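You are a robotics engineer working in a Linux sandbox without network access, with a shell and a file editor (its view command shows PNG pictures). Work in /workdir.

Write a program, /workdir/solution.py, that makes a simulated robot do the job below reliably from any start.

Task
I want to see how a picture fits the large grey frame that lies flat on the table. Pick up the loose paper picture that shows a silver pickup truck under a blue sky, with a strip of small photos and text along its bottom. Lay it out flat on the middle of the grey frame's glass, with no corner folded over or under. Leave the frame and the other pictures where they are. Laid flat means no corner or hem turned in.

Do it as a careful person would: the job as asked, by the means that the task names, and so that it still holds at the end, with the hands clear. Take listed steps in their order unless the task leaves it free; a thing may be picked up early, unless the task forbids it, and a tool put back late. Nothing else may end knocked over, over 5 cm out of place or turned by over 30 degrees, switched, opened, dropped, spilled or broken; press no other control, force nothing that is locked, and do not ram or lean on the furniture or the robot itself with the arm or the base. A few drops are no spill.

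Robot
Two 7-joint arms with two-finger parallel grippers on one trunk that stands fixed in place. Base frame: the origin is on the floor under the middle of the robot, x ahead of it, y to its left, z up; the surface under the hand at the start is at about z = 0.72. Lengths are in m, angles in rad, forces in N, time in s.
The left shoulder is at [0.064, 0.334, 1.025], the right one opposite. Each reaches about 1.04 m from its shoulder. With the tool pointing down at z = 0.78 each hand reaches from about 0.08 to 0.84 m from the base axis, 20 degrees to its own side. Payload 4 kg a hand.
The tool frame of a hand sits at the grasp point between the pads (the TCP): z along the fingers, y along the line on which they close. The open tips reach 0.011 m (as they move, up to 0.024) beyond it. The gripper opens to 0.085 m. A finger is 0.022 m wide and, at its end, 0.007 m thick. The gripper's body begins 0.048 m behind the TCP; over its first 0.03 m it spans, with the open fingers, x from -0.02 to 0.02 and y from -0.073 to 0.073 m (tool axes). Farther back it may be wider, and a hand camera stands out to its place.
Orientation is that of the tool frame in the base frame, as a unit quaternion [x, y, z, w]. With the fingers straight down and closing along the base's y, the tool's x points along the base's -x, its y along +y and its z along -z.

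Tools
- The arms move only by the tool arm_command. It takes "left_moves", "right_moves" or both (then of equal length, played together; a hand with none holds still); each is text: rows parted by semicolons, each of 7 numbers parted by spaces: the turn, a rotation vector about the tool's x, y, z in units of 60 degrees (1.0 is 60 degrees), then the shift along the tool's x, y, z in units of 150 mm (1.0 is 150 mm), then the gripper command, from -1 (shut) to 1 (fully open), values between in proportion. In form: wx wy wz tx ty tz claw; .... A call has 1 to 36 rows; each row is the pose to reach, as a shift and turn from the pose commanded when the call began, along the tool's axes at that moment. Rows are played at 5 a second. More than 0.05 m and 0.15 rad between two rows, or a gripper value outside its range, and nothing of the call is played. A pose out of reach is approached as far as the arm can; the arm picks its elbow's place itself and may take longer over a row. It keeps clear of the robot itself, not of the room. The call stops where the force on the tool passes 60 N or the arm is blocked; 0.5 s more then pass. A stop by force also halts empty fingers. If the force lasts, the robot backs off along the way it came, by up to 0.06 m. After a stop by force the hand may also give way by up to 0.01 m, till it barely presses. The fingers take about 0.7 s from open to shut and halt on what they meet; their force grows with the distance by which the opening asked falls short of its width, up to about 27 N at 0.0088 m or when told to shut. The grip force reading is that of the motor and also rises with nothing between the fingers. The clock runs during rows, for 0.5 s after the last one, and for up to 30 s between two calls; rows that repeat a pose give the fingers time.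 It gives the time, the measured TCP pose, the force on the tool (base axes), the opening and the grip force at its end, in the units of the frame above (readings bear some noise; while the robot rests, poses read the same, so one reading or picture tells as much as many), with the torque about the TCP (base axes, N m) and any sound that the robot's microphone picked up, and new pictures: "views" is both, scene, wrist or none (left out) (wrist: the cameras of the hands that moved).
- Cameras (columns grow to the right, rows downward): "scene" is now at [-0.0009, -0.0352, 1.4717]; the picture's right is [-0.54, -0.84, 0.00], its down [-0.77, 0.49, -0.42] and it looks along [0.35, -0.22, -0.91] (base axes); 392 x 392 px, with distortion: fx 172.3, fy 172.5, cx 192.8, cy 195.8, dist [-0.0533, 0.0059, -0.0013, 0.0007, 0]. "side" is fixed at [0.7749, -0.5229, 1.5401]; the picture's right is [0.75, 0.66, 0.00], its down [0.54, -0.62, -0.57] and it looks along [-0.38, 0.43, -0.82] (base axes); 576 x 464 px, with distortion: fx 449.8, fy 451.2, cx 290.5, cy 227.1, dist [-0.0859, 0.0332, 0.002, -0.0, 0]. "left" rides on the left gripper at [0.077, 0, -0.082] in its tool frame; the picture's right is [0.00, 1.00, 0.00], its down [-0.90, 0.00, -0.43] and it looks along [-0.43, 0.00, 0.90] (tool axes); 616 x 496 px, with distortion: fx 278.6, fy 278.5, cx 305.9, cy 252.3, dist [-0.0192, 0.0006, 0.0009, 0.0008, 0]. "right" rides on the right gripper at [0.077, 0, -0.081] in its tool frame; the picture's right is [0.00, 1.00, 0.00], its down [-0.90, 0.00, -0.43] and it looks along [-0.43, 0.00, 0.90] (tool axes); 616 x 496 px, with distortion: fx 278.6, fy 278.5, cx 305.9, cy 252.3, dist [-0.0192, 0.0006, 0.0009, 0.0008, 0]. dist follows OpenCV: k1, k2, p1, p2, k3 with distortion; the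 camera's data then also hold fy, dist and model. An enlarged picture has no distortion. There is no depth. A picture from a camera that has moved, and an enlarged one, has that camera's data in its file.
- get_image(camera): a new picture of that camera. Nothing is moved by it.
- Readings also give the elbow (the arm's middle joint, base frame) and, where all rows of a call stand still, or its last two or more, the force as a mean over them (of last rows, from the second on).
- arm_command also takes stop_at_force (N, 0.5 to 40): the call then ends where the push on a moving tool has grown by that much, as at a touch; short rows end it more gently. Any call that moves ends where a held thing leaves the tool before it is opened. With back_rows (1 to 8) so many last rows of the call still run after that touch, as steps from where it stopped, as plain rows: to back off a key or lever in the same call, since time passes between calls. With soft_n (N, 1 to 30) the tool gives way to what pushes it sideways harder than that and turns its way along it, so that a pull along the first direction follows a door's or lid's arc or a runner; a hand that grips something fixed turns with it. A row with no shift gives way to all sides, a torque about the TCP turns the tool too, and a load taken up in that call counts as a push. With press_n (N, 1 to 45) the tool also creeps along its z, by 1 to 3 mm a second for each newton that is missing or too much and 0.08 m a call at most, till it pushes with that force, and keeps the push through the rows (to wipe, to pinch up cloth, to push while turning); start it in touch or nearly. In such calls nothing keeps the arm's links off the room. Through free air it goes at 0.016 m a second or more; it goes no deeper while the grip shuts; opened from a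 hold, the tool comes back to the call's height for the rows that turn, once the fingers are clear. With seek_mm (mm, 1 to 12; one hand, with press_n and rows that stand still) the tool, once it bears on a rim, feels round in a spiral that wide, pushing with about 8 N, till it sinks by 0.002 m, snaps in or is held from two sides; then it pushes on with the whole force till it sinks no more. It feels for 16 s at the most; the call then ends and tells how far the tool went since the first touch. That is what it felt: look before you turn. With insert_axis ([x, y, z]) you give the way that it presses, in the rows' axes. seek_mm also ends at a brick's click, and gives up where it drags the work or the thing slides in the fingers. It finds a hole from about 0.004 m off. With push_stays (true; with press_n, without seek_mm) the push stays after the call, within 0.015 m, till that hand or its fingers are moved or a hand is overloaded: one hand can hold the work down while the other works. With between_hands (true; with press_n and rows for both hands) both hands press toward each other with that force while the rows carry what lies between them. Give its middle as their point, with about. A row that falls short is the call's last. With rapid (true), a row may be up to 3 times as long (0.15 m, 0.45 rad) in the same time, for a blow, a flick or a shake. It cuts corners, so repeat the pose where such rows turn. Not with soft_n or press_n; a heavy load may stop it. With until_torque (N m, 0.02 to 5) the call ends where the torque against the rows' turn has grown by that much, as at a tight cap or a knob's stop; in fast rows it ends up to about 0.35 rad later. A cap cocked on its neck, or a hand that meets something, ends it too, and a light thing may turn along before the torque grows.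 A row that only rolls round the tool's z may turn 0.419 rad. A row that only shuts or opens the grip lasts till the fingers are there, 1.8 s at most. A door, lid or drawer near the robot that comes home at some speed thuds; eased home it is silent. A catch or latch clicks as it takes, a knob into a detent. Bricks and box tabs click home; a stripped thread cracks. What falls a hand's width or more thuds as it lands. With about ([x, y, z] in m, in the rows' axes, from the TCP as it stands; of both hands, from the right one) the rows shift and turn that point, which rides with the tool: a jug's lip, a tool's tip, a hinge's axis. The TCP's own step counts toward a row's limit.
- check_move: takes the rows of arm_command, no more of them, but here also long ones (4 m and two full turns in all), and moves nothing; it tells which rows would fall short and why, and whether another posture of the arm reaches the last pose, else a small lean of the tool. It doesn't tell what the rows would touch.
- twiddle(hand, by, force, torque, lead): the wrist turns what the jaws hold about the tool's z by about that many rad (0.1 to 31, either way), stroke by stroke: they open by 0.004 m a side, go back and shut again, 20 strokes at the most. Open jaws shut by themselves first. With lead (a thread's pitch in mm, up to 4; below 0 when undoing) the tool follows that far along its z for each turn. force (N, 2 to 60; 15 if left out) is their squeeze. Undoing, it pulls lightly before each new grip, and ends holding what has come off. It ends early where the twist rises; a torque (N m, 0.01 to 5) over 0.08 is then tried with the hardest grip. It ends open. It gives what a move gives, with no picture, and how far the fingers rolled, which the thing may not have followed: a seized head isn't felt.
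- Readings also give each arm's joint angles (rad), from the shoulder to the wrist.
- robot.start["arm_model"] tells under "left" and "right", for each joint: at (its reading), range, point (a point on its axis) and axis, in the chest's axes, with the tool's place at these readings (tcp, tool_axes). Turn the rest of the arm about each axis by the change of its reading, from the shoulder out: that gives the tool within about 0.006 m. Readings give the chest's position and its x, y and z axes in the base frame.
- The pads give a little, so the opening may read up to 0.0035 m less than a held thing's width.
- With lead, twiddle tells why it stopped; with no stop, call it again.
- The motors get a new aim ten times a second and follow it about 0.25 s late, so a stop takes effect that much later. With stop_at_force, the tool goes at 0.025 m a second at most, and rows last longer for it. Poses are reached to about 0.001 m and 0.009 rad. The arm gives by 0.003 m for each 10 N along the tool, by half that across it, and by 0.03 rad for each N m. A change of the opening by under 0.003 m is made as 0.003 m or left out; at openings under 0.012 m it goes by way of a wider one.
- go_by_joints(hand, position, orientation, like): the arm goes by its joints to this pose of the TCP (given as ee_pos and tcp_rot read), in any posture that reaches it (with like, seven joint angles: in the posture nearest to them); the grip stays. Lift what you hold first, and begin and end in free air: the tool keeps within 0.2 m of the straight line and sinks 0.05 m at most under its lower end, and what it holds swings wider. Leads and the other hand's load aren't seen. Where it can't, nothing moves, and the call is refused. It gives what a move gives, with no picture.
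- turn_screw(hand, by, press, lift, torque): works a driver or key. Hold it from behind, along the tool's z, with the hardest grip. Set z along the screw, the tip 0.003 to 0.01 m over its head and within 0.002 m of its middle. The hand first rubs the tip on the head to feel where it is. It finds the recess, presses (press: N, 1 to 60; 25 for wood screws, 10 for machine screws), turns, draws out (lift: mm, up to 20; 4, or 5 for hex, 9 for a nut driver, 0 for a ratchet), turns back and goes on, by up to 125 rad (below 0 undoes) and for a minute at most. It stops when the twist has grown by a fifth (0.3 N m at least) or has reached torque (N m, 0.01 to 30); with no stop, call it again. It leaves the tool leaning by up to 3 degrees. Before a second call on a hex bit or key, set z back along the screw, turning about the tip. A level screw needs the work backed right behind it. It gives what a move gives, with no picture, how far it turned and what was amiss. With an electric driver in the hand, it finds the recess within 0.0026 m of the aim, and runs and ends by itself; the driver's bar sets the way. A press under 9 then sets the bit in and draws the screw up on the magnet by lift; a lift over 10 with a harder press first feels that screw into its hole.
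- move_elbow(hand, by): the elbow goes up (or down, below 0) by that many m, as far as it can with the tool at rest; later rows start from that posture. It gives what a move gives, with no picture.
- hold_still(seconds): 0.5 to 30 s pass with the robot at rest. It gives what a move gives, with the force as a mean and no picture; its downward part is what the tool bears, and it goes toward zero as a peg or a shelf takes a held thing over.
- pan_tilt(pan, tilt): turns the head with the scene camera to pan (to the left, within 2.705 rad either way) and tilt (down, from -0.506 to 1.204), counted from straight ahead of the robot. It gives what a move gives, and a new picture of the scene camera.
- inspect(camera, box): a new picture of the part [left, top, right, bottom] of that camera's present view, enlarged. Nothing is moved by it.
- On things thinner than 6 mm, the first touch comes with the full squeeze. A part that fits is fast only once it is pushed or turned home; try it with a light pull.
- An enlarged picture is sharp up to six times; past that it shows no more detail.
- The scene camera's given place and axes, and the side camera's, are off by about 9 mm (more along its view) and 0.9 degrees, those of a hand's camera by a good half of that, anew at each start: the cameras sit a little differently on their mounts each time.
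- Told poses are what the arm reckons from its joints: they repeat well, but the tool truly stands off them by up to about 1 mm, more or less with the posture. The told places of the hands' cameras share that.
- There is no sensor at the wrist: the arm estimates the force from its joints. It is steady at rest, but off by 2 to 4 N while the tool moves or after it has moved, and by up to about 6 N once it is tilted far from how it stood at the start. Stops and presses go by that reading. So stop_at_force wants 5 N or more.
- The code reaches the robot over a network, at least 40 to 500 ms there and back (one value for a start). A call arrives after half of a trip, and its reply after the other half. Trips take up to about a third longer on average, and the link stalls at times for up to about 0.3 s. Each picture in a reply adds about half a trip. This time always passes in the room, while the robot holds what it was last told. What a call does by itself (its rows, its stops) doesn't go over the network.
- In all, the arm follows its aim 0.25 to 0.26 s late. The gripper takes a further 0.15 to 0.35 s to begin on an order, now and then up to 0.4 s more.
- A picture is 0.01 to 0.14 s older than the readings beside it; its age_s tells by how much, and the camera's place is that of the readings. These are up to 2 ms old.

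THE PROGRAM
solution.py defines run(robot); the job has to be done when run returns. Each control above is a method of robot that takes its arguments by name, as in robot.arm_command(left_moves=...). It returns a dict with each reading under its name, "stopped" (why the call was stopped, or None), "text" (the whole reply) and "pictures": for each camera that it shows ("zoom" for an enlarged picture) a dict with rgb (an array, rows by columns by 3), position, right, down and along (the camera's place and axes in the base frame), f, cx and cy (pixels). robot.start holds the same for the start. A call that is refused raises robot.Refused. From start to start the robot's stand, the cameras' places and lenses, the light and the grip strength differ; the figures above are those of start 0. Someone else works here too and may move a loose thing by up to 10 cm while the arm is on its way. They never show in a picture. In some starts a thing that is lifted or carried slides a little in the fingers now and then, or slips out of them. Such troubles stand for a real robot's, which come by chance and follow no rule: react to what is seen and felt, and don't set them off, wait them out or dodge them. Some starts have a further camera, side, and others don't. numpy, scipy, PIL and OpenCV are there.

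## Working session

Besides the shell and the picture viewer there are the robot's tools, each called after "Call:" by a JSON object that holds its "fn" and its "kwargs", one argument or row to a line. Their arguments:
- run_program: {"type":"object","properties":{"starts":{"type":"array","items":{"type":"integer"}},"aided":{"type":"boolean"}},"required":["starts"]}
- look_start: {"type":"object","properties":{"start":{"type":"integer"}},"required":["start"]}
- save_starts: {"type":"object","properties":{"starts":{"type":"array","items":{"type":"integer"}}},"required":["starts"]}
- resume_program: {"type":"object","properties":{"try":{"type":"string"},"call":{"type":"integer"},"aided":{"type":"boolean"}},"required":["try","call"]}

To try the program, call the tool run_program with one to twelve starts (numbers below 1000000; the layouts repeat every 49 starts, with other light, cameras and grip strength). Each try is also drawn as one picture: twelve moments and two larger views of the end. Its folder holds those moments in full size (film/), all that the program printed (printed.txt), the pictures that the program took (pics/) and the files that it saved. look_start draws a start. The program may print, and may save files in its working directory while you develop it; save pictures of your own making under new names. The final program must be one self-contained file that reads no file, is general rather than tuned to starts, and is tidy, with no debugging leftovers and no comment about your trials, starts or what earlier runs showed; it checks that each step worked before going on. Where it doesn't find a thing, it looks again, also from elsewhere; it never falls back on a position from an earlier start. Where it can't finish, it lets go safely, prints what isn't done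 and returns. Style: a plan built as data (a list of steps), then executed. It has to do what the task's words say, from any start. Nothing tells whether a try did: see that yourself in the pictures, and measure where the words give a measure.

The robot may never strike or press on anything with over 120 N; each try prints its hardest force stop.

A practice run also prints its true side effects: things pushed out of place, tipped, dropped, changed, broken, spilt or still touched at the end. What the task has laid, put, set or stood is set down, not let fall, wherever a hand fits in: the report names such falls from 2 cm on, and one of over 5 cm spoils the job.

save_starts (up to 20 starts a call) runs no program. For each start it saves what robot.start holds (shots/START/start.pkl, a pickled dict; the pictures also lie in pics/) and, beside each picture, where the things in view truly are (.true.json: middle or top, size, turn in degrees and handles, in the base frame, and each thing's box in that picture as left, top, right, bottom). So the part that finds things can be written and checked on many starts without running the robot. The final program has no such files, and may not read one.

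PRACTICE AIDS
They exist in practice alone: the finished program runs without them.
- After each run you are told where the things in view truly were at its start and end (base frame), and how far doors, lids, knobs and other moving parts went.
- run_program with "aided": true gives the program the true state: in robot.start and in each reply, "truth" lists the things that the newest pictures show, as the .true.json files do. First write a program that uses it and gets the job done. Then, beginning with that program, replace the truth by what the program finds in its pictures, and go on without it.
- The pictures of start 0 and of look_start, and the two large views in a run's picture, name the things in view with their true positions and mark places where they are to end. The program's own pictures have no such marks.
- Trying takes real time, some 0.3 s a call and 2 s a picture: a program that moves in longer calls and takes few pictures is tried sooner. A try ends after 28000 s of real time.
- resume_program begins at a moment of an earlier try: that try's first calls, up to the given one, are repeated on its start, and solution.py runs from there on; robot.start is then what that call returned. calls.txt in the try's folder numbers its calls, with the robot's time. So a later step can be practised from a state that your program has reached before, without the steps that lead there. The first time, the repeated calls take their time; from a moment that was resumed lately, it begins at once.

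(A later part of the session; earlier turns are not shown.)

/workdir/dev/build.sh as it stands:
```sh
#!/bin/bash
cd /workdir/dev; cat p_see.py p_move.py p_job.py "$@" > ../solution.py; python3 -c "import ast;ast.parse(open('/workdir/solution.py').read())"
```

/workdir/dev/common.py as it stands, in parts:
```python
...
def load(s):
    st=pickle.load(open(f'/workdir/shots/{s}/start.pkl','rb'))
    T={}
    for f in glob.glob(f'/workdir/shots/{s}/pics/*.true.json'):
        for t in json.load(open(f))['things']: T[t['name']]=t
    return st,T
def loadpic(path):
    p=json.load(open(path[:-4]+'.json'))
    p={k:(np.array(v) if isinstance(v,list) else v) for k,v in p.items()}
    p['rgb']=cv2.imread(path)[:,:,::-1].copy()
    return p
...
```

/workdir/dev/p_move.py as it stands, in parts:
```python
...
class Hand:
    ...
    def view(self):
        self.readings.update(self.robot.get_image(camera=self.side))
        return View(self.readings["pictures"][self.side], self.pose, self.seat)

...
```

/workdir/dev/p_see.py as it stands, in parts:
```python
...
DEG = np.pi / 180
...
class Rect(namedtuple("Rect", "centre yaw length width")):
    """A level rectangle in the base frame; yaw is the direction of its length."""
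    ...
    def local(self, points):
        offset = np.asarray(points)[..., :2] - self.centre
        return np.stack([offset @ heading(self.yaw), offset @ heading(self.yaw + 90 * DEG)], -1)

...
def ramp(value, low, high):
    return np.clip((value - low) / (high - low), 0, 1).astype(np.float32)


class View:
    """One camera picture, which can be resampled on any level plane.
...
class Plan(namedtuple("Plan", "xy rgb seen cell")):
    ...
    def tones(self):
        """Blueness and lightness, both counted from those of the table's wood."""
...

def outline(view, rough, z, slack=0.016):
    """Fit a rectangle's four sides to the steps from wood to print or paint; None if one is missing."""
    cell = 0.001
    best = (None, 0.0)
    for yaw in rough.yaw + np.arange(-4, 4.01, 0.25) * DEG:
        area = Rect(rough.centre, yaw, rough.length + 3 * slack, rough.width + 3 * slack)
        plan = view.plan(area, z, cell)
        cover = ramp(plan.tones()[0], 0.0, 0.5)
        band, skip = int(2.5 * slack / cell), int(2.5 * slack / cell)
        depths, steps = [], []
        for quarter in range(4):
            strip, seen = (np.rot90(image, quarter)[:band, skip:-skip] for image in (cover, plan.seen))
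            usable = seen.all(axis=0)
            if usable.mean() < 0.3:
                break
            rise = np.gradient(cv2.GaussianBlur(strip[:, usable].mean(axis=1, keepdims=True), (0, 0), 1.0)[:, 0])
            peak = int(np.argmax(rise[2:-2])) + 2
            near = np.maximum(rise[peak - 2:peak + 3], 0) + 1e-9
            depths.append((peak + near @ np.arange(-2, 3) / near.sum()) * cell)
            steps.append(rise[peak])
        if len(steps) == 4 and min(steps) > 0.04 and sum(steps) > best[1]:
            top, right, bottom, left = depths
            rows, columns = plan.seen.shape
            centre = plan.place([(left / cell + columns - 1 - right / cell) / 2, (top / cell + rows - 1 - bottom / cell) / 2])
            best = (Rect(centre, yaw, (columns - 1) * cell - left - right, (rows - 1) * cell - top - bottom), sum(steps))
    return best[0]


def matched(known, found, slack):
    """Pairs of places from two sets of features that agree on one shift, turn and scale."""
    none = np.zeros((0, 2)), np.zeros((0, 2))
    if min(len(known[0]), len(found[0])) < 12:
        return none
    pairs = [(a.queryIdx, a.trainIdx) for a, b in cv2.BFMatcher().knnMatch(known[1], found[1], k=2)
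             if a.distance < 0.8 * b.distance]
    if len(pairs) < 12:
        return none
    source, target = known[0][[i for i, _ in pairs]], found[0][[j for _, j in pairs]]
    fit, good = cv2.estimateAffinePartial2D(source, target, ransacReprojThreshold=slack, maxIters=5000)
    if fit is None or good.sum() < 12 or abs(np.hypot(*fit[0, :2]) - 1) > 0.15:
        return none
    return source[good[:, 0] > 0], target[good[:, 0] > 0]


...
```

```bash
cd /workdir/dev && cat p_move.py && cat p_dbg.py
```

```text
# ---------------------------------------------------------------- moving

OPEN = 0.085
TIP_OPEN, TIP_SHUT = 0.011, 0.024
WRIST_NEAR, WRIST_FAR = 0.29, 0.70

Pose = namedtuple("Pose", "position axes")


class Setback(Exception):
    """A step did not work out."""


def upright(yaw, lean=0.0):
    """Tool axes with the fingers down and side by side, their tips leaning toward yaw."""
    return turn("z", yaw) @ turn("y", np.pi - lean)


def sideways(yaw, tilt):
    """Tool axes with the fingers one over the other, pointing toward yaw and down by tilt."""
    return upright(yaw, 90 * DEG - tilt) @ turn("z", -90 * DEG)


def between(a, b, step, swing):
    """Poses from a to b, at most step (m) and swing (rad) apart."""
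    rotation = Rotation.from_matrix(a.axes.T @ b.axes).as_rotvec()
    shift = b.position - a.position
    count = max(1, int(np.ceil(max(np.linalg.norm(shift) / step, np.linalg.norm(rotation) / swing))))
    return [Pose(a.position + shift * part, a.axes @ Rotation.from_rotvec(rotation * part).as_matrix())
            for part in np.arange(1, count + 1) / count]


class Hand:
    """One arm with its gripper and camera. Both hands share the newest readings."""

    def __init__(self, robot, side, readings):
        self.robot, self.side, self.readings = robot, side, readings
        self.opening = OPEN
        self.seat = None
        model = robot.start["arm_model"][side]
        self.shoulder = np.add(readings["chest position"], np.transpose(readings["chest axes"]) @ model["point"][1])
        self.wrist_length = np.linalg.norm(np.subtract(model["tcp"], model["point"][5]))
        self.camera = self.pose.axes.T @ (robot.start["pictures"][side]["position"] - self.pose.position)

    @property
    def pose(self):
        return Pose(np.array(self.readings[self.side + "_ee_pos"], float),
                    Rotation.from_quat(self.readings[self.side + "_tcp_rot"]).as_matrix())

    @property
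    def holding(self):
        return self.opening == 0 and self.readings[self.side + "_grip_width"] > 0.0006

    def arm(self, pose):
        """The vector from the shoulder to the wrist, with the tool at this pose."""
        return pose.position - pose.axes[:, 2] * self.wrist_length - self.shoulder

    def strain(self, poses):
        """By how much the wrist comes too near to the shoulder or too far from it."""
        spans = [np.linalg.norm(self.arm(pose)) for pose in poses]
        return max(0.0, WRIST_NEAR - min(spans), max(spans) - WRIST_FAR)

    def play(self, poses, **options):
        """Play one row per pose; returns why the arm was stopped, or None."""
        claw = 2 * self.opening / OPEN - 1
        for first in range(0, len(poses), 36):
            origin = self.pose
            rows = [[*Rotation.from_matrix(origin.axes.T @ pose.axes).as_rotvec() / (60 * DEG),
                     *origin.axes.T @ (pose.position - origin.position) / 0.15, claw]
                    for pose in poses[first:first + 36]]
            text = "; ".join(" ".join(f"{value:.5f}" for value in row) for row in rows)
            self.readings.update(self.robot.arm_command(**{self.side + "_moves": text}, views="none", **options))
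            if self.readings["stopped"]:
                return self.readings["stopped"]
        return None

    def way(self, poses, step, swing=0.12):
        poses = [self.pose, *poses]
        return [row for a, b in zip(poses, poses[1:]) for row in between(a, b, step, swing)]

    def move(self, *poses, step=0.04, swing=0.12, **options):
        """Go through these poses and make sure that the last one is reached."""
        stopped = self.play(self.way(poses, step, swing), **options)
        if stopped:
            raise Setback(f"the {self.side} arm was {stopped}")
        if len(between(self.pose, poses[-1], 0.012, 0.08)) > 1:
            raise Setback(f"the {self.side} arm fell short of its aim")

    def shift(self, offset, **options):
        self.move(self.pose._replace(position=self.pose.position + offset), **options)

    def grip(self, opening):
        self.opening = opening
        self.play([self.pose] * 2)

    def repose(self, pose, like):
        """Go to a pose by the joints, into the posture nearest to like."""
        try:
            self.readings.update(self.robot.go_by_joints(
                hand=self.side, position=pose.position.tolist(),
                orientation=Rotation.from_matrix(pose.axes).as_quat().tolist(), like=list(like)))
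        except self.robot.Refused as refusal:
            raise Setback(f"the {self.side} arm cannot change its posture: {refusal}")
        if self.readings["stopped"]:
            raise Setback(f"the {self.side} arm was {self.readings['stopped']}")

    def touch(self, depth):
        """Go straight down until the fingertips touch, by depth at the most."""
        lowest = self.pose._replace(position=self.pose.position - depth * UP)
        if not self.play(self.way([lowest], 0.004), stop_at_force=6):
            raise Setback("the fingers met nothing")

    def view(self):
        self.readings.update(self.robot.get_image(camera=self.side))
        return View(self.readings["pictures"][self.side], self.pose, self.seat)

    def viewpoint(self, target, z, yaw=0.0, height=0.34, back=0.08):
        """A pose within reach whose camera, facing yaw, sees the target clear of the fingers."""
        options = []
        for distance in sorted(back + np.arange(-0.2, 0.26, 0.02), key=lambda d: abs(d - back)):
            axes = upright(yaw, np.arctan2(distance, height) - 7 * DEG)
            options.append(Pose(lifted(target - distance * heading(yaw), z + height) - axes @ self.camera, axes))
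        return min(options, key=lambda pose: self.strain([pose]))

    def round_shoulder(self, pose):
        """The pose, pushed level and outward as far as the wrist needs to pass the shoulder."""
        arm = self.arm(pose)
        level = np.linalg.norm(arm[:2])
        need = np.sqrt(max((WRIST_NEAR + 0.01) ** 2 - arm[2] ** 2, 0.0))
        return pose._replace(position=pose.position + lifted(arm[:2], 0) * max(need / level - 1, 0.0))

    def travel(self, goal):
        """Move through free air, round the shoulder where the straight line passes too near."""
        self.move(*[self.round_shoulder(pose) for pose in between(self.pose, goal, 0.035, 0.11)[:-1]], goal,
                  step=0.048, swing=0.14)

    def look(self, target, z, **options):
        self.travel(self.viewpoint(np.asarray(target, float), z, **options))
        return self.view()


# ---- development logging
import functools as _ft
def _fmt(v):
    if isinstance(v,Rect): return 'R(%.4f %.4f %.2f %.4f %.4f)'%(*v.centre,v.yaw/DEG,v.length,v.width)
    if isinstance(v,tuple): return '('+', '.join(map(_fmt,v))+')'
    if isinstance(v,np.ndarray): return str(np.round(v,4).tolist())
    if isinstance(v,float): return '%.4f'%v
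    return str(v)
def _wrap(f,n):
    @_ft.wraps(f)
    def g(*a,**k):
        r=f(*a,**k); print('      ',n,_fmt(r)); return r
    return g
for _n in ('spot','outline','calibrate','table_edge'): globals()[_n]=_wrap(globals()[_n],_n)
Print.find=_wrap(Print.find,'find'); Print.corners_show=_wrap(Print.corners_show,'corners'); Job.slide=_wrap(Job.slide,'slide')
def _step(s):
    def g(job):
        try: return s.action(job)
        finally:
            L=job.right.readings; print('==',s.name,'t',L['time'],L['right_ee_pos'],'w',L['right_grip_width'],'q',np.round(L['right_joint angles'],2).tolist())
    return s._replace(action=g)
PLAN[:]=[_step(s) for s in PLAN]
```

```bash
cd /workdir/dev && cat p_job.py
```

```text
# ---------------------------------------------------------------- the job

TABLE = 0.72            # the table's nominal height; the fingers feel the true one
DOCK_Y = -0.62          # where the hand has room at the table's edge, right of the robot's stand
OVERHANG = 0.045
GRIP_DEPTH = 0.029
GRIP_TILT, CARRY_TILT, LAY_TILT = 20 * DEG, 18 * DEG, 35 * DEG
CARRY_HEIGHT = 0.205    # the hanging sheet clears the frame with the fingers this high
SIDE_POSTURE = (-2.0, 1.15, 0.17, 2.2, 1.94, -1.1, -1.28)
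UPRIGHT_POSTURE = (0.1, 0.5, 0.2, 1.8, -0.1, 0.8, -1.6)
REST = Pose(np.array([0.50, -0.30, 0.99]), upright(0.0))
SEARCH_POINTS = [(0.42, -0.5), (0.42, -0.15), (0.68, -0.12), (0.68, -0.55), (0.42, -0.8)]


class Job:
    def __init__(self, robot):
        self.robot = robot
        readings = dict(robot.start)
        self.left, self.right = Hand(robot, "left", readings), Hand(robot, "right", readings)
        self.table = TABLE
        self.sheet = self.frame = self.edge = self.face = None
        self.frame_from_left = None
        self.side_on = False
        self.reach = None

    # -- looking

    def scene(self):
        return View(self.robot.get_image(camera="scene")["pictures"]["scene"])

    def views(self):
        """The head's view, then the right hand's from all over the table."""
        yield self.scene()
        for point in SEARCH_POINTS:
            yield self.right.look(point, TABLE, height=0.42)
        self.robot.pan_tilt(pan=-0.45, tilt=0.95)
        yield self.scene()

    def search(self, look, z, name):
        for view in self.views():
            found, score = spot(view, look, (0.55, -0.3), 0.5, z)
            if score > 0.68:
                return found
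        raise Setback(f"the {name} is not to be seen")

    def find_picture(self):
        self.sheet = self.search(PICTURE, TABLE, "picture")

    def find_frame(self):
        self.frame = self.search(FRAME, TABLE + FRAME_HEIGHT, "frame")

    def post_left_camera(self):
        self.left.travel(self.left.viewpoint(self.frame.centre, TABLE, yaw=-72 * DEG, height=0.38, back=0.42))

    def learn_picture(self):
        """Calibrate the right camera on the picture, then learn the picture's size and face."""
        views = [self.right.look(self.sheet.centre, TABLE, yaw=yaw, height=height, back=0.2 * height).reseated(None)
                 for yaw, height in ((70 * DEG, 0.26), (0.0, 0.2), (0.0, 0.34))]
        rough, score = spot(views[-1], PICTURE, self.sheet.centre, 0.15, TABLE)
        seat = calibrate(views, rough, TABLE) if score > 0.65 else None
        if seat is None:
            raise Setback("the views of the picture do not agree")
        self.right.seat = seat
        view = views[-1].reseated(seat)
        sheet = outline(view, rough, TABLE)
        if sheet is None:
            raise Setback("the picture's outline is unclear")
        self.sheet, self.face = sheet, Print(view, sheet, TABLE)

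    def frame_in(self, view, near, span):
        rough, score = spot(view, FRAME, near, span, TABLE + FRAME_HEIGHT)
        return outline(view, rough, TABLE + FRAME_HEIGHT) if score > 0.55 else None

    def measure_frame(self):
        """Measure the frame with the right camera, and note how the left one sees it."""
        frame = self.frame_in(self.right.look(self.frame.centre, TABLE, back=0.11), self.frame.centre, 0.05)
        from_left = frame and self.frame_in(self.left.view(), frame.centre, 0.04)
        if not from_left:
            raise Setback("the frame's outline is unclear")
        self.frame, self.frame_from_left = frame, from_left

    def follow_frame(self):
        """Look at the frame with the left camera; tells whether it has moved."""
        before = self.frame_from_left
        now = self.frame_in(self.left.view(), before.centre, 0.14)
        if now is None:
            raise Setback("the frame is not to be seen")
        turned = wrap(now.yaw - before.yaw, np.pi)
        if np.linalg.norm(now.centre - before.centre) < 0.005 and abs(turned) < 1.6 * DEG:
            return False
        self.frame = self.frame._replace(centre=self.frame.centre + now.centre - before.centre,
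                                         yaw=self.frame.yaw + turned)
        self.frame_from_left = now
        return True

    def find_edge(self):
        for x in (0.27, 0.38, 0.17):
            self.edge = table_edge(self.right.look((x, DOCK_Y - 0.04), TABLE, back=-0.04), DOCK_Y - 0.04, TABLE)
            if self.edge:
                self.edge = self.edge._replace(centre=self.edge.at(-0.04, 0.0))
                return
        raise Setback("the table's edge is not to be seen")

    def locate_picture(self):
        """Find the picture by its face, first where it was last."""
        self.stand_upright()
        sheet = self.face.find(self.right.look(self.sheet.centre, TABLE), self.sheet.centre, 0.2, TABLE)
        if sheet is None or np.linalg.norm(sheet.centre - self.sheet.centre) > 0.06:
            near = (sheet or self.search(PICTURE, TABLE, "picture")).centre
            sheet = self.face.find(self.right.look(near, TABLE), near, 0.1, TABLE)
        if sheet is None:
            raise Setback("the picture is not to be seen")
        self.sheet = sheet

    # -- handling

    def stand_upright(self):
        """Bring the empty right hand up, open and with its fingers down."""
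        hand = self.right
        low = TABLE + 0.17 - hand.pose.position[2]
        if low > 0.02:
            hand.shift(low * UP, step=0.03)
        if hand.opening < OPEN:
            hand.grip(OPEN)
        if self.side_on:
            hand.shift((REST.position[2] - hand.pose.position[2]) * UP)
            hand.repose(REST, UPRIGHT_POSTURE)
            self.side_on = False

    def slide(self, stops, z):
        """Lay both fingertips on the sheet and slide it through these places; returns the height felt."""
        hand, sheet = self.right, self.sheet
        places = [sheet, *stops]
        turns = np.cumsum([0.0] + [wrap(b.yaw - a.yaw) for a, b in zip(places, places[1:])])
        yaw = bearing(np.mean([place.centre for place in places], 0) - hand.shoulder[:2]) / 2 - turns[-1] / 2

        def poses(lean, rise=0.0):
            axes = [upright(yaw + turned, lean) for turned in turns]
            return [Pose(lifted(place.centre, z + rise + 0.011 * abs(np.sin(lean))) - TIP_OPEN * a[:, 2], a)
                    for place, a in zip(places, axes)]

        lean = min(np.array([0, 8, -8, 16, -16, 24, -24]) * DEG, key=lambda angle: hand.strain(poses(angle)))
        hand.travel(poses(lean, 0.1)[0])
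        hand.move(poses(lean, 0.022)[0])
        hand.touch(0.04)
        rise = hand.pose.position[2] - poses(lean)[0].position[2]
        under = self.face.find(hand.view(), sheet.centre, 0.03, min(z, TABLE + GLASS_HEIGHT))
        if under is None or np.linalg.norm(under.centre - sheet.centre) > 0.015:
            raise Setback("the picture is no longer under the fingers")
        stopped = hand.play(hand.way(poses(lean, rise)[1:], 0.01, 0.06), press_n=5)
        hand.shift(0.03 * UP, step=0.01)
        if stopped:
            raise Setback(f"the slide was {stopped}")
        self.sheet = stops[-1]
        return z + rise

    def dock(self):
        """Where the sheet is to lie, with a long side hanging over the table's edge."""
        yaw = self.sheet.yaw + wrap(self.edge.yaw - self.sheet.yaw, np.pi)
        return self.sheet._replace(centre=self.edge.at(0.0, self.sheet.width / 2 - OVERHANG), yaw=yaw)

    def slide_over_edge(self):
        for _ in range(4):
            dock = self.dock()
            along, inward = self.edge.local(self.sheet.centre) - self.edge.local(dock.centre)
            if abs(along) < 0.03 and abs(inward) < 0.005 and abs(dock.yaw - self.sheet.yaw) < 2.5 * DEG:
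                return
            stops = [dock]
            if abs(along) > 0.06 or abs(dock.yaw - self.sheet.yaw) > 15 * DEG:
                lane = dock.width / 2 + 0.04
                stops = [self.sheet._replace(centre=self.edge.at(along, lane)),
                         dock._replace(centre=self.edge.at(np.clip(along, -0.05, 0.05), lane)), dock]
            self.table = self.slide(stops, TABLE)
            self.locate_picture()
        raise Setback("the picture does not come to lie over the table's edge")

    def take(self):
        """Close the fingers on both faces of the overhang."""
        hand, sheet = self.right, self.sheet
        yaw = self.edge.yaw + 90 * DEG + wrap(sheet.yaw - self.edge.yaw, np.pi)
        ahead, axes = lifted(heading(yaw), 0), sideways(yaw, GRIP_TILT)
        tips = lifted(sheet.centre, self.table + 0.002) + (GRIP_DEPTH - sheet.width / 2) * ahead
        grasp = Pose(tips - TIP_SHUT * axes[:, 2], axes)
        behind = grasp._replace(position=grasp.position - 0.06 * ahead)
        hand.grip(0.052)
        self.side_on = True
        hand.repose(behind._replace(position=behind.position + 0.16 * UP), SIDE_POSTURE)
        now = self.face.find(hand.view(), sheet.centre, 0.05, TABLE)
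        if now is None or np.linalg.norm(now.centre - sheet.centre) > 0.012:
            raise Setback("the picture no longer lies ready at the edge")
        hand.move(behind, step=0.025)
        hand.move(grasp, step=0.005, stop_at_force=12)
        hand.grip(0.0)
        if not hand.holding:
            hand.grip(0.052)
            hand.move(behind, step=0.015)
            raise Setback("the fingers closed on nothing")
        self.reach = (sheet.centre - hand.pose.position[:2]) @ heading(yaw) + sheet.width / 2 + 0.001

    def bear(self, *poses, **options):
        """Move with the sheet in the fingers, and make sure that it is still there."""
        try:
            self.right.move(*poses, **options)
        finally:
            self.sheet = self.sheet._replace(centre=self.right.pose.position[:2])
        if not self.right.holding:
            raise Setback("the picture slipped out of the fingers")

    def hinged(self, far_edge, yaw, height, tilt):
        """The pose that holds the sheet at this height over its far edge, which rests on something."""
        back = np.sqrt(self.reach ** 2 - height ** 2)
        poses = [Pose(far_edge + lifted(-back * heading(yaw), height), sideways(yaw, tilt + more))
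                 for more in np.arange(0, 30, 3) * DEG]
        return next((pose for pose in poses if np.linalg.norm(self.right.arm(pose)) > 0.262), poses[-1])

    def lift(self):
        """Raise the held edge, bring the sheet well onto the table, and only then lift it clear."""
        start = self.right.pose
        yaw = bearing(start.axes[:, 2])
        far_edge = lifted(start.position[:2] + self.reach * heading(yaw), self.table)
        inward = lifted(heading(yaw), 0)
        poses = [self.hinged(far_edge + push * inward, yaw, height, CARRY_TILT)
                 for push, height in ((0.005, 0.065), (0.07, 0.075), (0.08, 0.115), (0.08, 0.15))]
        top = poses[-1]._replace(position=lifted(poses[-1].position, self.table + CARRY_HEIGHT))
        self.bear(*[self.right.round_shoulder(pose) for pose in (*poses, top)], step=0.015)

    def landing(self, short):
        """The point on the glass this far short of where the sheet's far edge is to lie, and the way there."""
        yaw = wrap(self.frame.yaw + 90 * DEG, np.pi)
        point = self.frame.centre + (self.sheet.width / 2 - short) * heading(yaw)
        return lifted(point, self.table + GLASS_HEIGHT), yaw

    def hover(self):
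        far_edge, yaw = self.landing(0.014)
        pose = self.hinged(far_edge, yaw, 0.82 * self.reach, CARRY_TILT)
        return pose._replace(position=lifted(pose.position, self.table + CARRY_HEIGHT))

    def carry(self):
        """Carry the hanging sheet over the frame; the wrist trails outward to get round the shoulder."""
        self.follow_frame()
        start, goal = self.right.pose, self.hover()
        first, last = bearing(start.axes[:, 2]), bearing(goal.axes[:, 2])
        poses = []
        for time in np.linspace(0, 1, 35)[1:-1]:
            part = (1 - np.cos(np.pi * time)) / 2
            yaw = first + (last - first) * part + 55 * DEG * np.sin(np.pi * time) ** 2
            pose = Pose(start.position + (goal.position - start.position) * part, sideways(yaw, CARRY_TILT))
            poses.append(self.right.round_shoulder(pose))
        self.bear(*poses, goal, step=0.04, swing=0.13)
        for _ in range(3):
            if not self.follow_frame():
                return
            self.bear(self.hover(), step=0.015, swing=0.06)
        raise Setback("the frame does not keep still")

    def lay(self):
        """Set the far edge on the glass and lower the sheet about it."""
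        stages = ((0.014, 0.82, 18), (0.014, 0.73, 20), (0.014, 0.63, 22), (0.014, 0.52, 25),
                  (0.013, 0.42, 28), (0.009, 0.31, 32), (0.0, 0.175, 35))
        self.bear(*[self.hinged(*self.landing(short), part * self.reach, tilt * DEG) for short, part, tilt in stages],
                  step=0.009)
        self.sheet = self.sheet._replace(centre=self.frame.centre)

    def let_go(self):
        """Open a little and draw the lower finger out from under the sheet."""
        hand = self.right
        hand.grip(0.016)
        far_edge, yaw = self.landing(0.045)
        hand.move(self.hinged(far_edge, yaw, 0.18 * self.reach, LAY_TILT), step=0.005)
        far_edge, yaw = self.landing(0.08)
        hand.move(self.hinged(far_edge, yaw, 0.6 * self.reach, LAY_TILT + 10 * DEG), step=0.02)

    def centre_picture(self):
        """Measure the picture against the frame in one view, and ease it into the middle if need be."""
        glass = TABLE + GLASS_HEIGHT
        for _ in range(5):
            self.stand_upright()
            view = self.right.look(self.frame.centre, TABLE, back=0.11)
            sheet = self.face.find(view, self.frame.centre, 0.1, glass)
            frame = outline(view, self.frame, TABLE + FRAME_HEIGHT) or self.frame
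            if sheet is None:
                raise Setback("the picture does not lie face up in the frame")
            self.sheet, self.frame = sheet, frame
            turned = wrap(frame.yaw - sheet.yaw, np.pi)
            if np.linalg.norm(sheet.centre - frame.centre) < 0.005 and abs(turned) < 1.5 * DEG:
                if not self.face.corners_show(view, sheet, glass):
                    raise Setback("a corner of the picture does not lie flat")
                return
            self.slide([sheet._replace(centre=frame.centre, yaw=sheet.yaw + turned)], glass)
        raise Setback("the picture does not come to lie in the middle of the glass")

    def clear_hands(self):
        self.stand_upright()
        self.right.travel(REST)


Step = namedtuple("Step", "name action go_back_to")
PLAN = [
    Step("find the picture", Job.find_picture, "find the picture"),
    Step("find the frame", Job.find_frame, "find the frame"),
    Step("aim the left camera at the frame", Job.post_left_camera, "find the frame"),
    Step("learn the picture", Job.learn_picture, "find the picture"),
    Step("measure the frame", Job.measure_frame, "find the frame"),
    Step("find the table's edge", Job.find_edge, "find the table's edge"),
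    Step("locate the picture", Job.locate_picture, "locate the picture"),
    Step("slide it over the edge", Job.slide_over_edge, "locate the picture"),
    Step("take it by its faces", Job.take, "locate the picture"),
    Step("lift it", Job.lift, "locate the picture"),
    Step("carry it to the frame", Job.carry, "locate the picture"),
    Step("lay it on the glass", Job.lay, "locate the picture"),
    Step("let go", Job.let_go, "centre it"),
    Step("centre it", Job.centre_picture, "centre it"),
    Step("clear the hands", Job.clear_hands, "clear the hands"),
]
MAX_SETBACKS = 2


def run(robot):
    job = Job(robot)
    names = [step.name for step in PLAN]
    index = setbacks = 0
    while index < len(PLAN):
        step = PLAN[index]
        try:
            step.action(job)
            index += 1
        except Setback as setback:
            print(f"{step.name}: {setback}")
            setbacks += 1
            if setbacks > MAX_SETBACKS:
                print("Not done:", ", ".join(names[index:]))
                return
            index = names.index(step.go_back_to)
    print("Done: the picture lies flat on the middle of the glass.")
```

```bash
cd /workdir && ls runs && cat dev/common.py dev/kin.py dev/sheet.py dev/t_out.py && ls runs/011_start2 runs/011_start2/pics && cat runs/011_start2/calls.txt | cut -c1-150
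```

```text
002_start1
005_start0
006_start0
007_start0
008_start0
009_start0
010_start0
011_start2
011_start3
import json,glob,os,pickle,numpy as np,cv2
def load(s):
    st=pickle.load(open(f'/workdir/shots/{s}/start.pkl','rb'))
    T={}
    for f in glob.glob(f'/workdir/shots/{s}/pics/*.true.json'):
        for t in json.load(open(f))['things']: T[t['name']]=t
    return st,T
def loadpic(path):
    p=json.load(open(path[:-4]+'.json'))
    p={k:(np.array(v) if isinstance(v,list) else v) for k,v in p.items()}
    p['rgb']=cv2.imread(path)[:,:,::-1].copy()
    return p
def project(p,P):
    d=np.asarray(P,float)-p['position']
    z=d@p['along']; x=d@p['right']/z; y=d@p['down']/z
    if 'dist' in p and p['dist'] is not None:
        k1,k2,p1,p2,k3=p['dist']; r2=x*x+y*y; g=1+k1*r2+k2*r2*r2+k3*r2**3
        x,y=x*g+2*p1*x*y+p2*(r2+2*x*x), y*g+p1*(r2+2*y*y)+2*p2*x*y
    return np.stack([p['f']*x+p['cx'],p.get('fy',p['f'])*y+p['cy']],-1),z
def ortho(p,x0,x1,y0,y1,z,res):
    xs=np.arange(x1,x0,-res); ys=np.arange(y1,y0,-res)
    X,Y=np.meshgrid(xs,ys,indexing='ij')
    uv,d=project(p,np.stack([X,Y,np.full_like(X,z)],-1))
    uv[d<=0.01]=-10
    return cv2.remap(p['rgb'],uv[...,0].astype('f4'),uv[...,1].astype('f4'),cv2.INTER_CUBIC)
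import numpy as np,pickle
from scipy.spatial.transform import Rotation as Rot
from scipy.optimize import least_squares
st=pickle.load(open('/workdir/shots/0/start.pkl','rb'))
def fk(q,h='right'):
    m=st['arm_model'][h]; R=np.eye(3); t=np.zeros(3); pts=[]
    for i in range(7):
        a=np.array(m['axis'][i]); a/=np.linalg.norm(a); p=np.array(m['point'][i])
        pts.append(R@p+t+[0,0,1.0246])
        Ri=Rot.from_rotvec(a*(q[i]-m['at'][i])).as_matrix()
        t=t+R@(p-Ri@p); R=R@Ri
    return R@np.array(m['tcp'])+t+[0,0,1.0246], R@np.array(m['tool_axes']).T, np.array(pts)
def ik(p,R,q0,h='right',w=0.01):
    rg=np.array(st['arm_model'][h]['range'])
    def f(q):
        a,B,_=fk(q,h); return np.r_[(a-p)*3,Rot.from_matrix(B@R.T).as_rotvec(),w*(q-q0)]
    r=least_squares(f,np.clip(q0,rg[:,0]+.01,rg[:,1]-.01),bounds=(rg[:,0],rg[:,1])); return r.x,np.linalg.norm(r.fun[:6])
def side(th,yaw=0,s=-1):
    z=np.array([np.cos(th),0,-np.sin(th)]); y=s*np.array([np.sin(th),0,np.cos(th)])
    return Rot.from_euler('z',yaw).as_matrix()@np.c_[np.cross(y,z),y,z]
if __name__=='__main__':
    np.set_printoptions(precision=2,suppress=True,linewidth=160)
    print(fk([-0.349, 0.867, 0.874, 2.272, -1.271, 0.656, -0.85])[:2])
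    q0=np.array([-0.349, 0.867, 0.874, 2.272, -1.271, 0.656, -0.85])
    for th in (20,35,45):
      for p in ([0.165,-0.62,0.72],[0.265,-0.62,0.72],[0.165,-0.70,0.72],[0.57,-0.1,0.76],[0.67,-0.1,0.76]):
        for qq in ([-1.5,0.5,0,2.2,0,0.5,0],[0.5,0.5,0,2.2,0,-0.5,0]):
            if (p[1]<-0.3)!=(qq[0]<0): continue
            q,e=ik(np.array(p),side(np.radians(th)),np.array(qq)); print(th,p,q,'%.3f'%e,fk(q)[2][3],fk(q)[2][5])
import sys,cv2,glob,numpy as np,os
d=sys.argv[1]
if d=='last': d=sorted(glob.glob('/workdir/runs/*'))[-1]
pat=sys.argv[2] if len(sys.argv)>2 else ''
W=int(sys.argv[3]) if len(sys.argv)>3 else 460
lo=int(sys.argv[4]) if len(sys.argv)>4 else 1
hi=int(sys.argv[5]) if len(sys.argv)>5 else 9999
fs=[f for f in sorted(glob.glob(d+'/pics/*.png')) if lo<=int(os.path.basename(f)[:3])<=hi and any(p in os.path.basename(f) for p in pat.split(','))]
H=int(W*0.8); ims=[]
for f in fs:
    im=cv2.resize(cv2.imread(f),(W,H),interpolation=cv2.INTER_AREA); cv2.putText(im,os.path.basename(f)[:-4],(4,16),0,0.55,(0,255,255),1); ims.append(im)
n=max(1,min(len(ims),1400//W))
while len(ims)%n: ims.append(ims[0]*0)
cv2.imwrite('/workdir/dev/o.png',np.vstack([np.hstack(ims[i:i+n]) for i in range(0,len(ims),n)]))
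import sys,glob
from common import loadpic
from p_see import *
d='../runs/011_start2/pics/'
seat=np.array([0.0036, -0.0079, 0.001, -0.0005, 0.0008, -0.019])
def V(f,seat=None):
    p=loadpic(f); A=np.c_[p['right'],p['down'],p['along']]
    M=np.array([[0,1,0],[-0.902,0,-0.431],[-0.431,0,0.902]]).T
    R=A@np.linalg.inv(M); tcp=p['position']-R@[0.077,0,-0.081]
    return View(p,(tcp,R),seat)
fs=sorted(glob.glob(d+'*right.png')); ls=sorted(glob.glob(d+'*left.png'))
ims=[]
for f,s in ((fs[4],seat),(fs[-1],seat),(ls[1],None),(ls[-1],None)):
    v=V(f,s); print(f,v.tool[0].round(3),np.degrees(bearing(-v.tool[1][:,0])))
    pl=v.plan(Rect(np.array([0.655,-0.15]),93*DEG,0.42,0.32),0.735,0.0006); im=pl.rgb*pl.seen[...,None]
    c=lambda a,b:(int((0.21+a)/0.0006),int((0.16+b)/0.0006))
    im=np.ascontiguousarray(im); cv2.rectangle(im,c(-.1625,-.118),c(.1625,.118),(255,0,0),1); ims.append(im)
cv2.imwrite('o.png',np.vstack([np.hstack(ims[:2]),np.hstack(ims[2:])])[:,:,::-1])
runs/011_start2:
calls.txt
film
film.png
pics
printed.txt
solution.py

runs/011_start2/pics:
000_left.json
000_left.png
000_right.json
000_right.png
000_scene.json
000_scene.png
000_side.json
000_side.png
001_scene.json
001_scene.png
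002_scene.json
002_scene.png
006_right.json
006_right.png
009_right.json
009_right.png
011_right.json
011_right.png
014_right.json
014_right.png
015_left.json
015_left.png
018_right.json
018_right.png
020_right.json
020_right.png
025_right.json
025_right.png
031_right.json
031_right.png
036_right.json
036_right.png
043_left.json
043_left.png
046_left.json
046_left.png
059_right.json
059_right.png
1 0.1 s get_image
2 1.3 s get_image
3 7.0 s arm_command
4 10.1 s arm_command
5 10.3 s get_image
6 13.7 s arm_command
7 13.8 s get_image
8 15.6 s arm_command
9 15.7 s get_image
10 20.2 s arm_command
11 20.3 s get_image
12 21.3 s get_image
13 26.2 s arm_command
14 26.3 s get_image
15 28.0 s arm_command
16 28.1 s get_image
17 30.5 s arm_command
18 31.4 s arm_command
19 33.6 s arm_command
20 33.7 s get_image
21 38.9 s arm_command
22 40.3 s arm_command
23 41.9 s arm_command
24 43.1 s arm_command
25 43.2 s get_image
26 45.1 s arm_command
27 55.8 s go_by_joints
28 55.9 s get_image
29 58.1 s arm_command
30 61.1 s arm_command
31 62.9 s arm_command
32 67.7 s arm_command
33 67.8 s get_image
34 76.3 s arm_command
35 76.4 s get_image
36 82.7 s arm_command
37 84.1 s arm_command
38 86.5 s arm_command
39 87.9 s arm_command
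40 88.9 s arm_command
41 90.7 s arm_command
42 92.2 s arm_command
43 100.0 s go_by_joints
44 102.6 s arm_command
45 102.7 s get_image
46 105.8 s arm_command
```

```bash
cd /workdir && cat runs/011_start2/printed.txt; cat runs/011_start3/printed.txt; python3 -c "
import pickle
s=pickle.load(open('shots/3/start.pkl','rb'))
print(s.keys())
for side in ('left','right'):
    m=s['arm_model'][side]
    for k,v in m.items(): print(side,k,v)
"
```

```text
       spot (R(0.3928 -0.5028 84.00 0.2550 0.1950), 0.8424)
== find the picture t 0.0 [0.5116, -0.5222, 0.9975] w 0.0852 q [0.01, 0.52, 0.68, 1.42, -0.33, 1.32, -2.45]
       spot (R(0.6643 -0.1503 -88.00 0.3250 0.2360), 0.7929)
== find the frame t 0.0 [0.5116, -0.5222, 0.9975] w 0.0852 q [0.01, 0.52, 0.68, 1.42, -0.33, 1.32, -2.45]
== aim the left camera at the frame t 7.0 [0.5116, -0.5223, 0.9976] w 0.0852 q [0.01, 0.52, 0.68, 1.42, -0.33, 1.32, -2.45]
       spot (R(0.3815 -0.4915 84.00 0.2550 0.1950), 0.8877)
       calibrate [0.0036, -0.0079, 0.001, -0.0005, 0.0008, -0.019]
       outline R(0.3797 -0.4995 85.50 0.2569 0.1951)
== learn the picture t 15.6 [0.409, -0.5028, 0.9842] w 0.0852 q [0.16, 0.26, 0.82, 1.85, -0.26, 1.07, -2.39]
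       spot (R(0.6525 -0.1505 -88.00 0.3250 0.2360), 0.7941)
       outline R(0.6538 -0.1494 -85.50 0.3233 0.2371)
       spot (R(0.6641 -0.1537 -88.00 0.3250 0.2360), 0.9086)
       outline R(0.6620 -0.1523 -87.00 0.3358 0.2377)
== measure the frame t 20.2 [0.6459, -0.1492, 0.9936] w 0.0852 q [0.78, 0.76, 0.95, 1.17, -0.61, 1.3, -3.06]
       table_edge R(0.2009 -0.6600 -89.42 0.0000 0.0000)
== find the table's edge t 26.2 [0.3672, -0.6617, 0.9611] w 0.0852 q [-0.18, 0.68, 0.96, 1.46, -0.34, 1.4, -2.0]
       find R(0.3798 -0.4993 85.51 0.2569 0.1951)
== locate the picture t 28.0 [0.387, -0.4989, 0.987] w 0.0852 q [0.37, 0.21, 1.06, 1.94, -0.28, 1.03, -2.33]
       find R(0.3797 -0.4988 85.46 0.2569 0.1951)
       slide 0.7204
       find R(0.2517 -0.6206 90.78 0.2569 0.1951)
== slide it over the edge t 43.1 [0.261, -0.6205, 0.9882] w 0.0852 q [-0.13, 0.2, 1.09, 1.94, -0.31, 1.09, -1.79]
       find R(0.2526 -0.6210 90.70 0.2569 0.1951)
== take it by its faces t 62.9 [0.1606, -0.6215, 0.7308] w 0.0015 q [-2.04, 1.28, 0.13, 2.03, 2.04, -1.25, -1.36]
== lift it t 67.7 [0.3119, -0.6275, 0.9258] w 0.0015 q [-1.77, 0.75, -0.08, 2.33, 1.76, -1.22, -1.64]
       spot (R(0.6623 -0.1525 -88.00 0.3250 0.2360), 0.9367)
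       outline R(0.6619 -0.1524 -87.00 0.3350 0.2369)
       spot (R(0.6623 -0.1525 -88.00 0.3250 0.2360), 0.8468)
       outline R(0.6616 -0.1511 -87.00 0.3320 0.2350)
== carry it to the frame t 76.3 [0.629, -0.1517, 0.9272] w 0.0015 q [0.34, 0.76, -0.23, 2.29, -0.48, -1.24, -1.38]
== lay it on the glass t 82.7 [0.5645, -0.1554, 0.7614] w 0.0015 q [0.35, 1.05, -0.26, 2.32, -0.48, -1.25, -1.45]
== let go t 87.9 [0.5202, -0.1596, 0.8421] w 0.0163 q [0.33, 0.63, -0.3, 2.37, -0.74, -0.76, -1.23]
       find R(0.6521 -0.1496 93.92 0.2569 0.1951)
       outline R(0.6548 -0.1497 -86.50 0.3237 0.2352)
       corners True
== centre it t 102.6 [0.6365, -0.1507, 0.9951] w 0.0852 q [0.82, 0.77, 1.04, 1.2, -0.66, 1.32, -3.03]
== clear the hands t 105.8 [0.501, -0.299, 0.9887] w 0.0852 q [0.78, 0.53, 1.12, 1.62, -0.5, 1.3, -2.72]
Done: the picture lies flat on the middle of the glass.
       spot (R(0.4888 -0.4488 88.00 0.2550 0.1950), 0.8628)
== find the picture t 0.0 [0.4886, -0.4481, 1.0445] w 0.0852 q [0.41, 0.46, 1.06, 1.48, -0.4, 1.44, -2.48]
       spot (R(0.7663 -0.0963 -88.00 0.3250 0.2360), 0.8530)
== find the frame t 0.0 [0.4886, -0.4481, 1.0445] w 0.0852 q [0.41, 0.46, 1.06, 1.48, -0.4, 1.44, -2.48]
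== aim the left camera at the frame t 6.0 [0.4886, -0.4481, 1.0445] w 0.0852 q [0.41, 0.46, 1.06, 1.48, -0.4, 1.44, -2.48]
aim the left camera at the frame: the left arm fell short of its aim
       spot (R(0.7663 -0.0963 -88.00 0.3250 0.2360), 0.8607)
== find the frame t 6.0 [0.4886, -0.4481, 1.0445] w 0.0852 q [0.41, 0.46, 1.06, 1.48, -0.4, 1.44, -2.48]
== aim the left camera at the frame t 8.4 [0.4886, -0.4481, 1.0445] w 0.0852 q [0.41, 0.46, 1.06, 1.48, -0.4, 1.44, -2.48]
aim the left camera at the frame: the left arm fell short of its aim
       spot (R(0.7663 -0.0963 -88.00 0.3250 0.2360), 0.8595)
== find the frame t 8.4 [0.4886, -0.4481, 1.0445] w 0.0852 q [0.41, 0.46, 1.06, 1.48, -0.4, 1.44, -2.48]
== aim the left camera at the frame t 10.2 [0.4886, -0.4481, 1.0445] w 0.0852 q [0.41, 0.46, 1.06, 1.48, -0.4, 1.44, -2.48]
aim the left camera at the frame: the left arm fell short of its aim
Not done: aim the left camera at the frame, learn the picture, measure the frame, find the table's edge, locate the picture, slide it over the edge, take it by its faces, lift it, carry it to the frame, lay it on the glass, let go, centre it, clear the hands
dict_keys(['stopped', 'text', 'time', 'left_ee_pos', 'left_tcp_rot', 'left_contact_force', 'left_moment', 'left_grip_width', 'left_gripper_force', 'left_joint angles', 'left_elbow', 'right_ee_pos', 'right_tcp_rot', 'right_contact_force', 'right_moment', 'right_grip_width', 'right_gripper_force', 'right_joint angles', 'right_elbow', 'chest position', 'chest axes', 'head pan, tilt', 'pictures', 'arm_model'])
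left at [0.20333, 0.63129, -0.49707, 1.22801, 0.29356, 1.35193, 2.45882]
left range [[-3.05433, 3.05433], [-2.19911, 2.19911], [-3.05433, 3.05433], [0.03491, 2.53073], [-3.05433, 3.05433], [-2.04204, 2.04204], [-3.05433, 3.05433]]
left point [[0.06, 0.33, -0.1284], [0.0611, 0.3353, 0.0], [0.184, 0.3164, 0.1698], [0.3021, 0.2864, 0.3414], [0.4565, 0.1532, 0.2979], [0.5367, 0.0879, 0.2749], [0.5367, 0.088, 0.1075]]
left axis [[0.0, 0.0, -1.0], [0.2019, 0.9794, 0.0], [0.5781, -0.1192, 0.8072], [0.5545, 0.7831, -0.2815], [0.7581, -0.6149, -0.2174], [0.6301, 0.7765, 0.0011], [0.0005, 0.001, -1.0]]
left slides [False, False, False, False, False, False, False]
left tcp [0.5368, 0.0881, -0.0346]
left tool_axes [[-1.0, -0.0011, -0.0005], [-0.0011, 1.0, 0.001], [0.0005, 0.001, -1.0]]
right at [0.41225, 0.46199, 1.06517, 1.48144, -0.40143, 1.43466, -2.48011]
right range [[-3.05433, 3.05433], [-2.19911, 2.19911], [-3.05433, 3.05433], [0.03491, 2.53073], [-3.05433, 3.05433], [-2.04204, 2.04204], [-3.05433, 3.05433]]
right point [[0.06, -0.33, -0.1284], [0.0622, -0.3349, 0.0], [0.1506, -0.3032, 0.1883], [0.2399, -0.2608, 0.3742], [0.406, -0.383, 0.3435], [0.4889, -0.4474, 0.3292], [0.4888, -0.4477, 0.1617]]
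right axis [[0.0, 0.0, 1.0], [-0.4006, 0.9162, 0.0], [-0.4084, -0.1786, -0.8952], [0.5235, 0.7576, -0.3899], [-0.7812, 0.6094, 0.1352], [0.6148, 0.7887, -0.0029], [0.0014, 0.0026, 1.0]]
right slides [False, False, False, False, False, False, False]
right tcp [0.4886, -0.4481, 0.0197]
right tool_axes [[-1.0, 0.0006, 0.0014], [0.0006, 1.0, -0.0026], [-0.0014, -0.0026, -1.0]]
```

View /workdir/runs/011_start2/film.png

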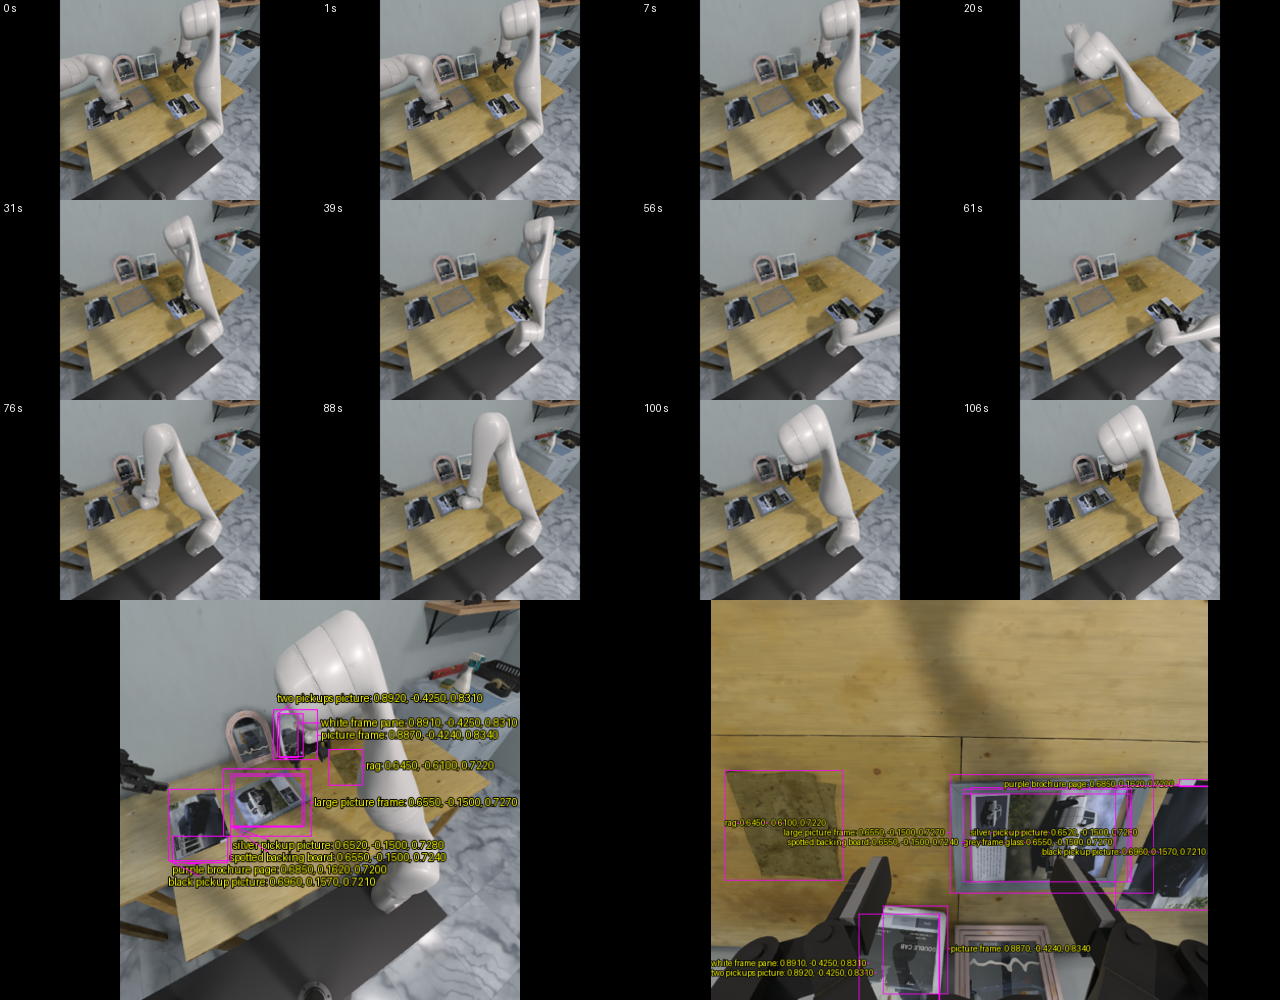

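```bash
cd /workdir/dev && python3 - <<'E'
import re
s=open('p_see.py').read()
a=s.index('def outline('); b=s.index('def matched(')
new='''def outline(view, rough, z):
    """Fit a rectangle's four sides to the steps from wood to print or paint; None if one is missing."""
    cell, rect = 0.001, rough
    for slack in (0.024, 0.006):
        plan = view.plan(rect._replace(length=rect.length + 2 * slack, width=rect.width + 2 * slack), z, cell)
        cover = ramp(plan.tones()[0], 0.0, 0.5)
        band, points = int(2 * slack / cell), []
        for quarter in range(4):
            strip, seen, xy = (np.rot90(image, quarter)[:band, band:-band] for image in (cover, plan.seen, plan.xy))
            rise = np.gradient(cv2.GaussianBlur(strip, (0, 0), sigmaX=3.0, sigmaY=1.0), axis=0)
            for column in range(0, strip.shape[1], 5):
                peak = int(np.argmax(rise[2:-2, column])) + 2
                if seen[:, column].all() and rise[peak, column] > 0.05:
                    near = np.maximum(rise[peak - 2:peak + 3, column], 0)
                    points.append([quarter, *near @ xy[peak - 2:peak + 3, column] / near.sum()])
        sides, places = np.reshape(points, (-1, 3))[:, 0].astype(int), np.reshape(points, (-1, 3))[:, 1:]

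        def gaps(x):
            along, across = Rect(x[:2], *x[2:]).local(places).T
            return np.choose(sides, [across - x[4] / 2, along - x[3] / 2, -across - x[4] / 2, -along - x[3] / 2])

        if np.bincount(sides, minlength=4).min() < 6:
            return None
        x = np.r_[rect.centre, rect[1:]]
        for scale in (slack / 4, 0.001):
            x = least_squares(gaps, x, loss="cauchy", f_scale=scale).x
        if np.bincount(sides[np.abs(gaps(x)) < 0.002], minlength=4).min() < 6:
            return None
        rect = Rect(x[:2], *x[2:])
    return rect if max(abs(rect.length - rough.length), abs(rect.width - rough.width)) < 0.025 else None


'''
open('p_see.py','w').write(s[:a]+new+s[b:])
E
cat > t_out2.py <<'E'
import sys,glob,time
from common import loadpic
from p_see import *
d='../runs/011_start2/pics/'
seat=np.array([0.0036, -0.0079, 0.001, -0.0005, 0.0008, -0.019])
def V(f,seat=None):
    p=loadpic(f); A=np.c_[p['right'],p['down'],p['along']]
    M=np.array([[0,1,0],[-0.902,0,-0.431],[-0.431,0,0.902]]).T
    R=A@np.linalg.inv(M); tcp=p['position']-R@[0.077,0,-0.081]
    return View(p,(tcp,R),seat)
def F(v): return None if v is None else 'R(%.4f %.4f %.2f %.4f %.4f)'%(*v.centre,v.yaw/DEG,v.length,v.width)
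fs=sorted(glob.glob(d+'*right.png')); ls=sorted(glob.glob(d+'*left.png'))
rng=np.random.default_rng(0)
for f,s,r,z in [(fs[i],seat,Rect(np.array([0.38,-0.5]),85*DEG,.255,.195),0.72) for i in (1,2,3)]+[(f,s,Rect(np.array([0.655,-0.15]),93*DEG,.325,.236),0.735) for f,s in ((fs[4],seat),(fs[-1],seat),(ls[1],None),(ls[2],None),(ls[-1],None))]:
    v=V(f,s); print(f)
    for k in range(4):
        t=time.time()
        print('   ',F(outline(v,r._replace(centre=r.centre+rng.uniform(-.008,.008,2),yaw=r.yaw+rng.uniform(-3,3)*DEG),z)),'%.2f'%(time.time()-t))
E
python3 t_out2.py
```

```text
../runs/011_start2/pics/006_right.png
    None 0.02
    None 0.02
    None 0.03
    None 0.02
../runs/011_start2/pics/009_right.png
    None 0.03
    None 0.02
    None 0.01
    None 0.02
../runs/011_start2/pics/011_right.png
    R(0.3794 -0.4995 85.58 0.2566 0.1941) 0.05
    R(0.3794 -0.4995 85.58 0.2566 0.1942) 0.03
    R(0.3794 -0.4995 85.59 0.2566 0.1942) 0.03
    R(0.3794 -0.4995 85.59 0.2566 0.1942) 0.03
../runs/011_start2/pics/014_right.png
    R(0.6546 -0.1496 93.51 0.3224 0.2343) 0.05
    None 0.02
    R(0.6546 -0.1495 93.51 0.3222 0.2342) 0.04
    R(0.6546 -0.1495 93.54 0.3222 0.2342) 0.04
../runs/011_start2/pics/059_right.png
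    R(0.6546 -0.1497 93.50 0.3220 0.2339) 0.04
    R(0.6546 -0.1497 93.52 0.3221 0.2340) 0.04
    R(0.6547 -0.1497 93.53 0.3220 0.2338) 0.04
    R(0.6547 -0.1497 93.53 0.3220 0.2339) 0.04
../runs/011_start2/pics/015_left.png
    R(0.6619 -0.1517 93.17 0.3326 0.2352) 0.04
    R(0.6619 -0.1517 93.18 0.3326 0.2352) 0.04
    R(0.6618 -0.1515 93.17 0.3321 0.2353) 0.04
    R(0.6619 -0.1516 93.16 0.3320 0.2354) 0.04
../runs/011_start2/pics/043_left.png
    R(0.6620 -0.1517 93.18 0.3327 0.2356) 0.05
    R(0.6620 -0.1517 93.15 0.3326 0.2356) 0.04
    R(0.6619 -0.1516 93.15 0.3326 0.2356) 0.04
    R(0.6619 -0.1516 93.16 0.3326 0.2356) 0.04
../runs/011_start2/pics/046_left.png
    R(0.6616 -0.1508 93.02 0.3300 0.2339) 0.04
    R(0.6615 -0.1508 92.98 0.3301 0.2338) 0.04
    R(0.6616 -0.1507 92.99 0.3299 0.2337) 0.05
    R(0.6616 -0.1508 92.98 0.3299 0.2337) 0.04
```

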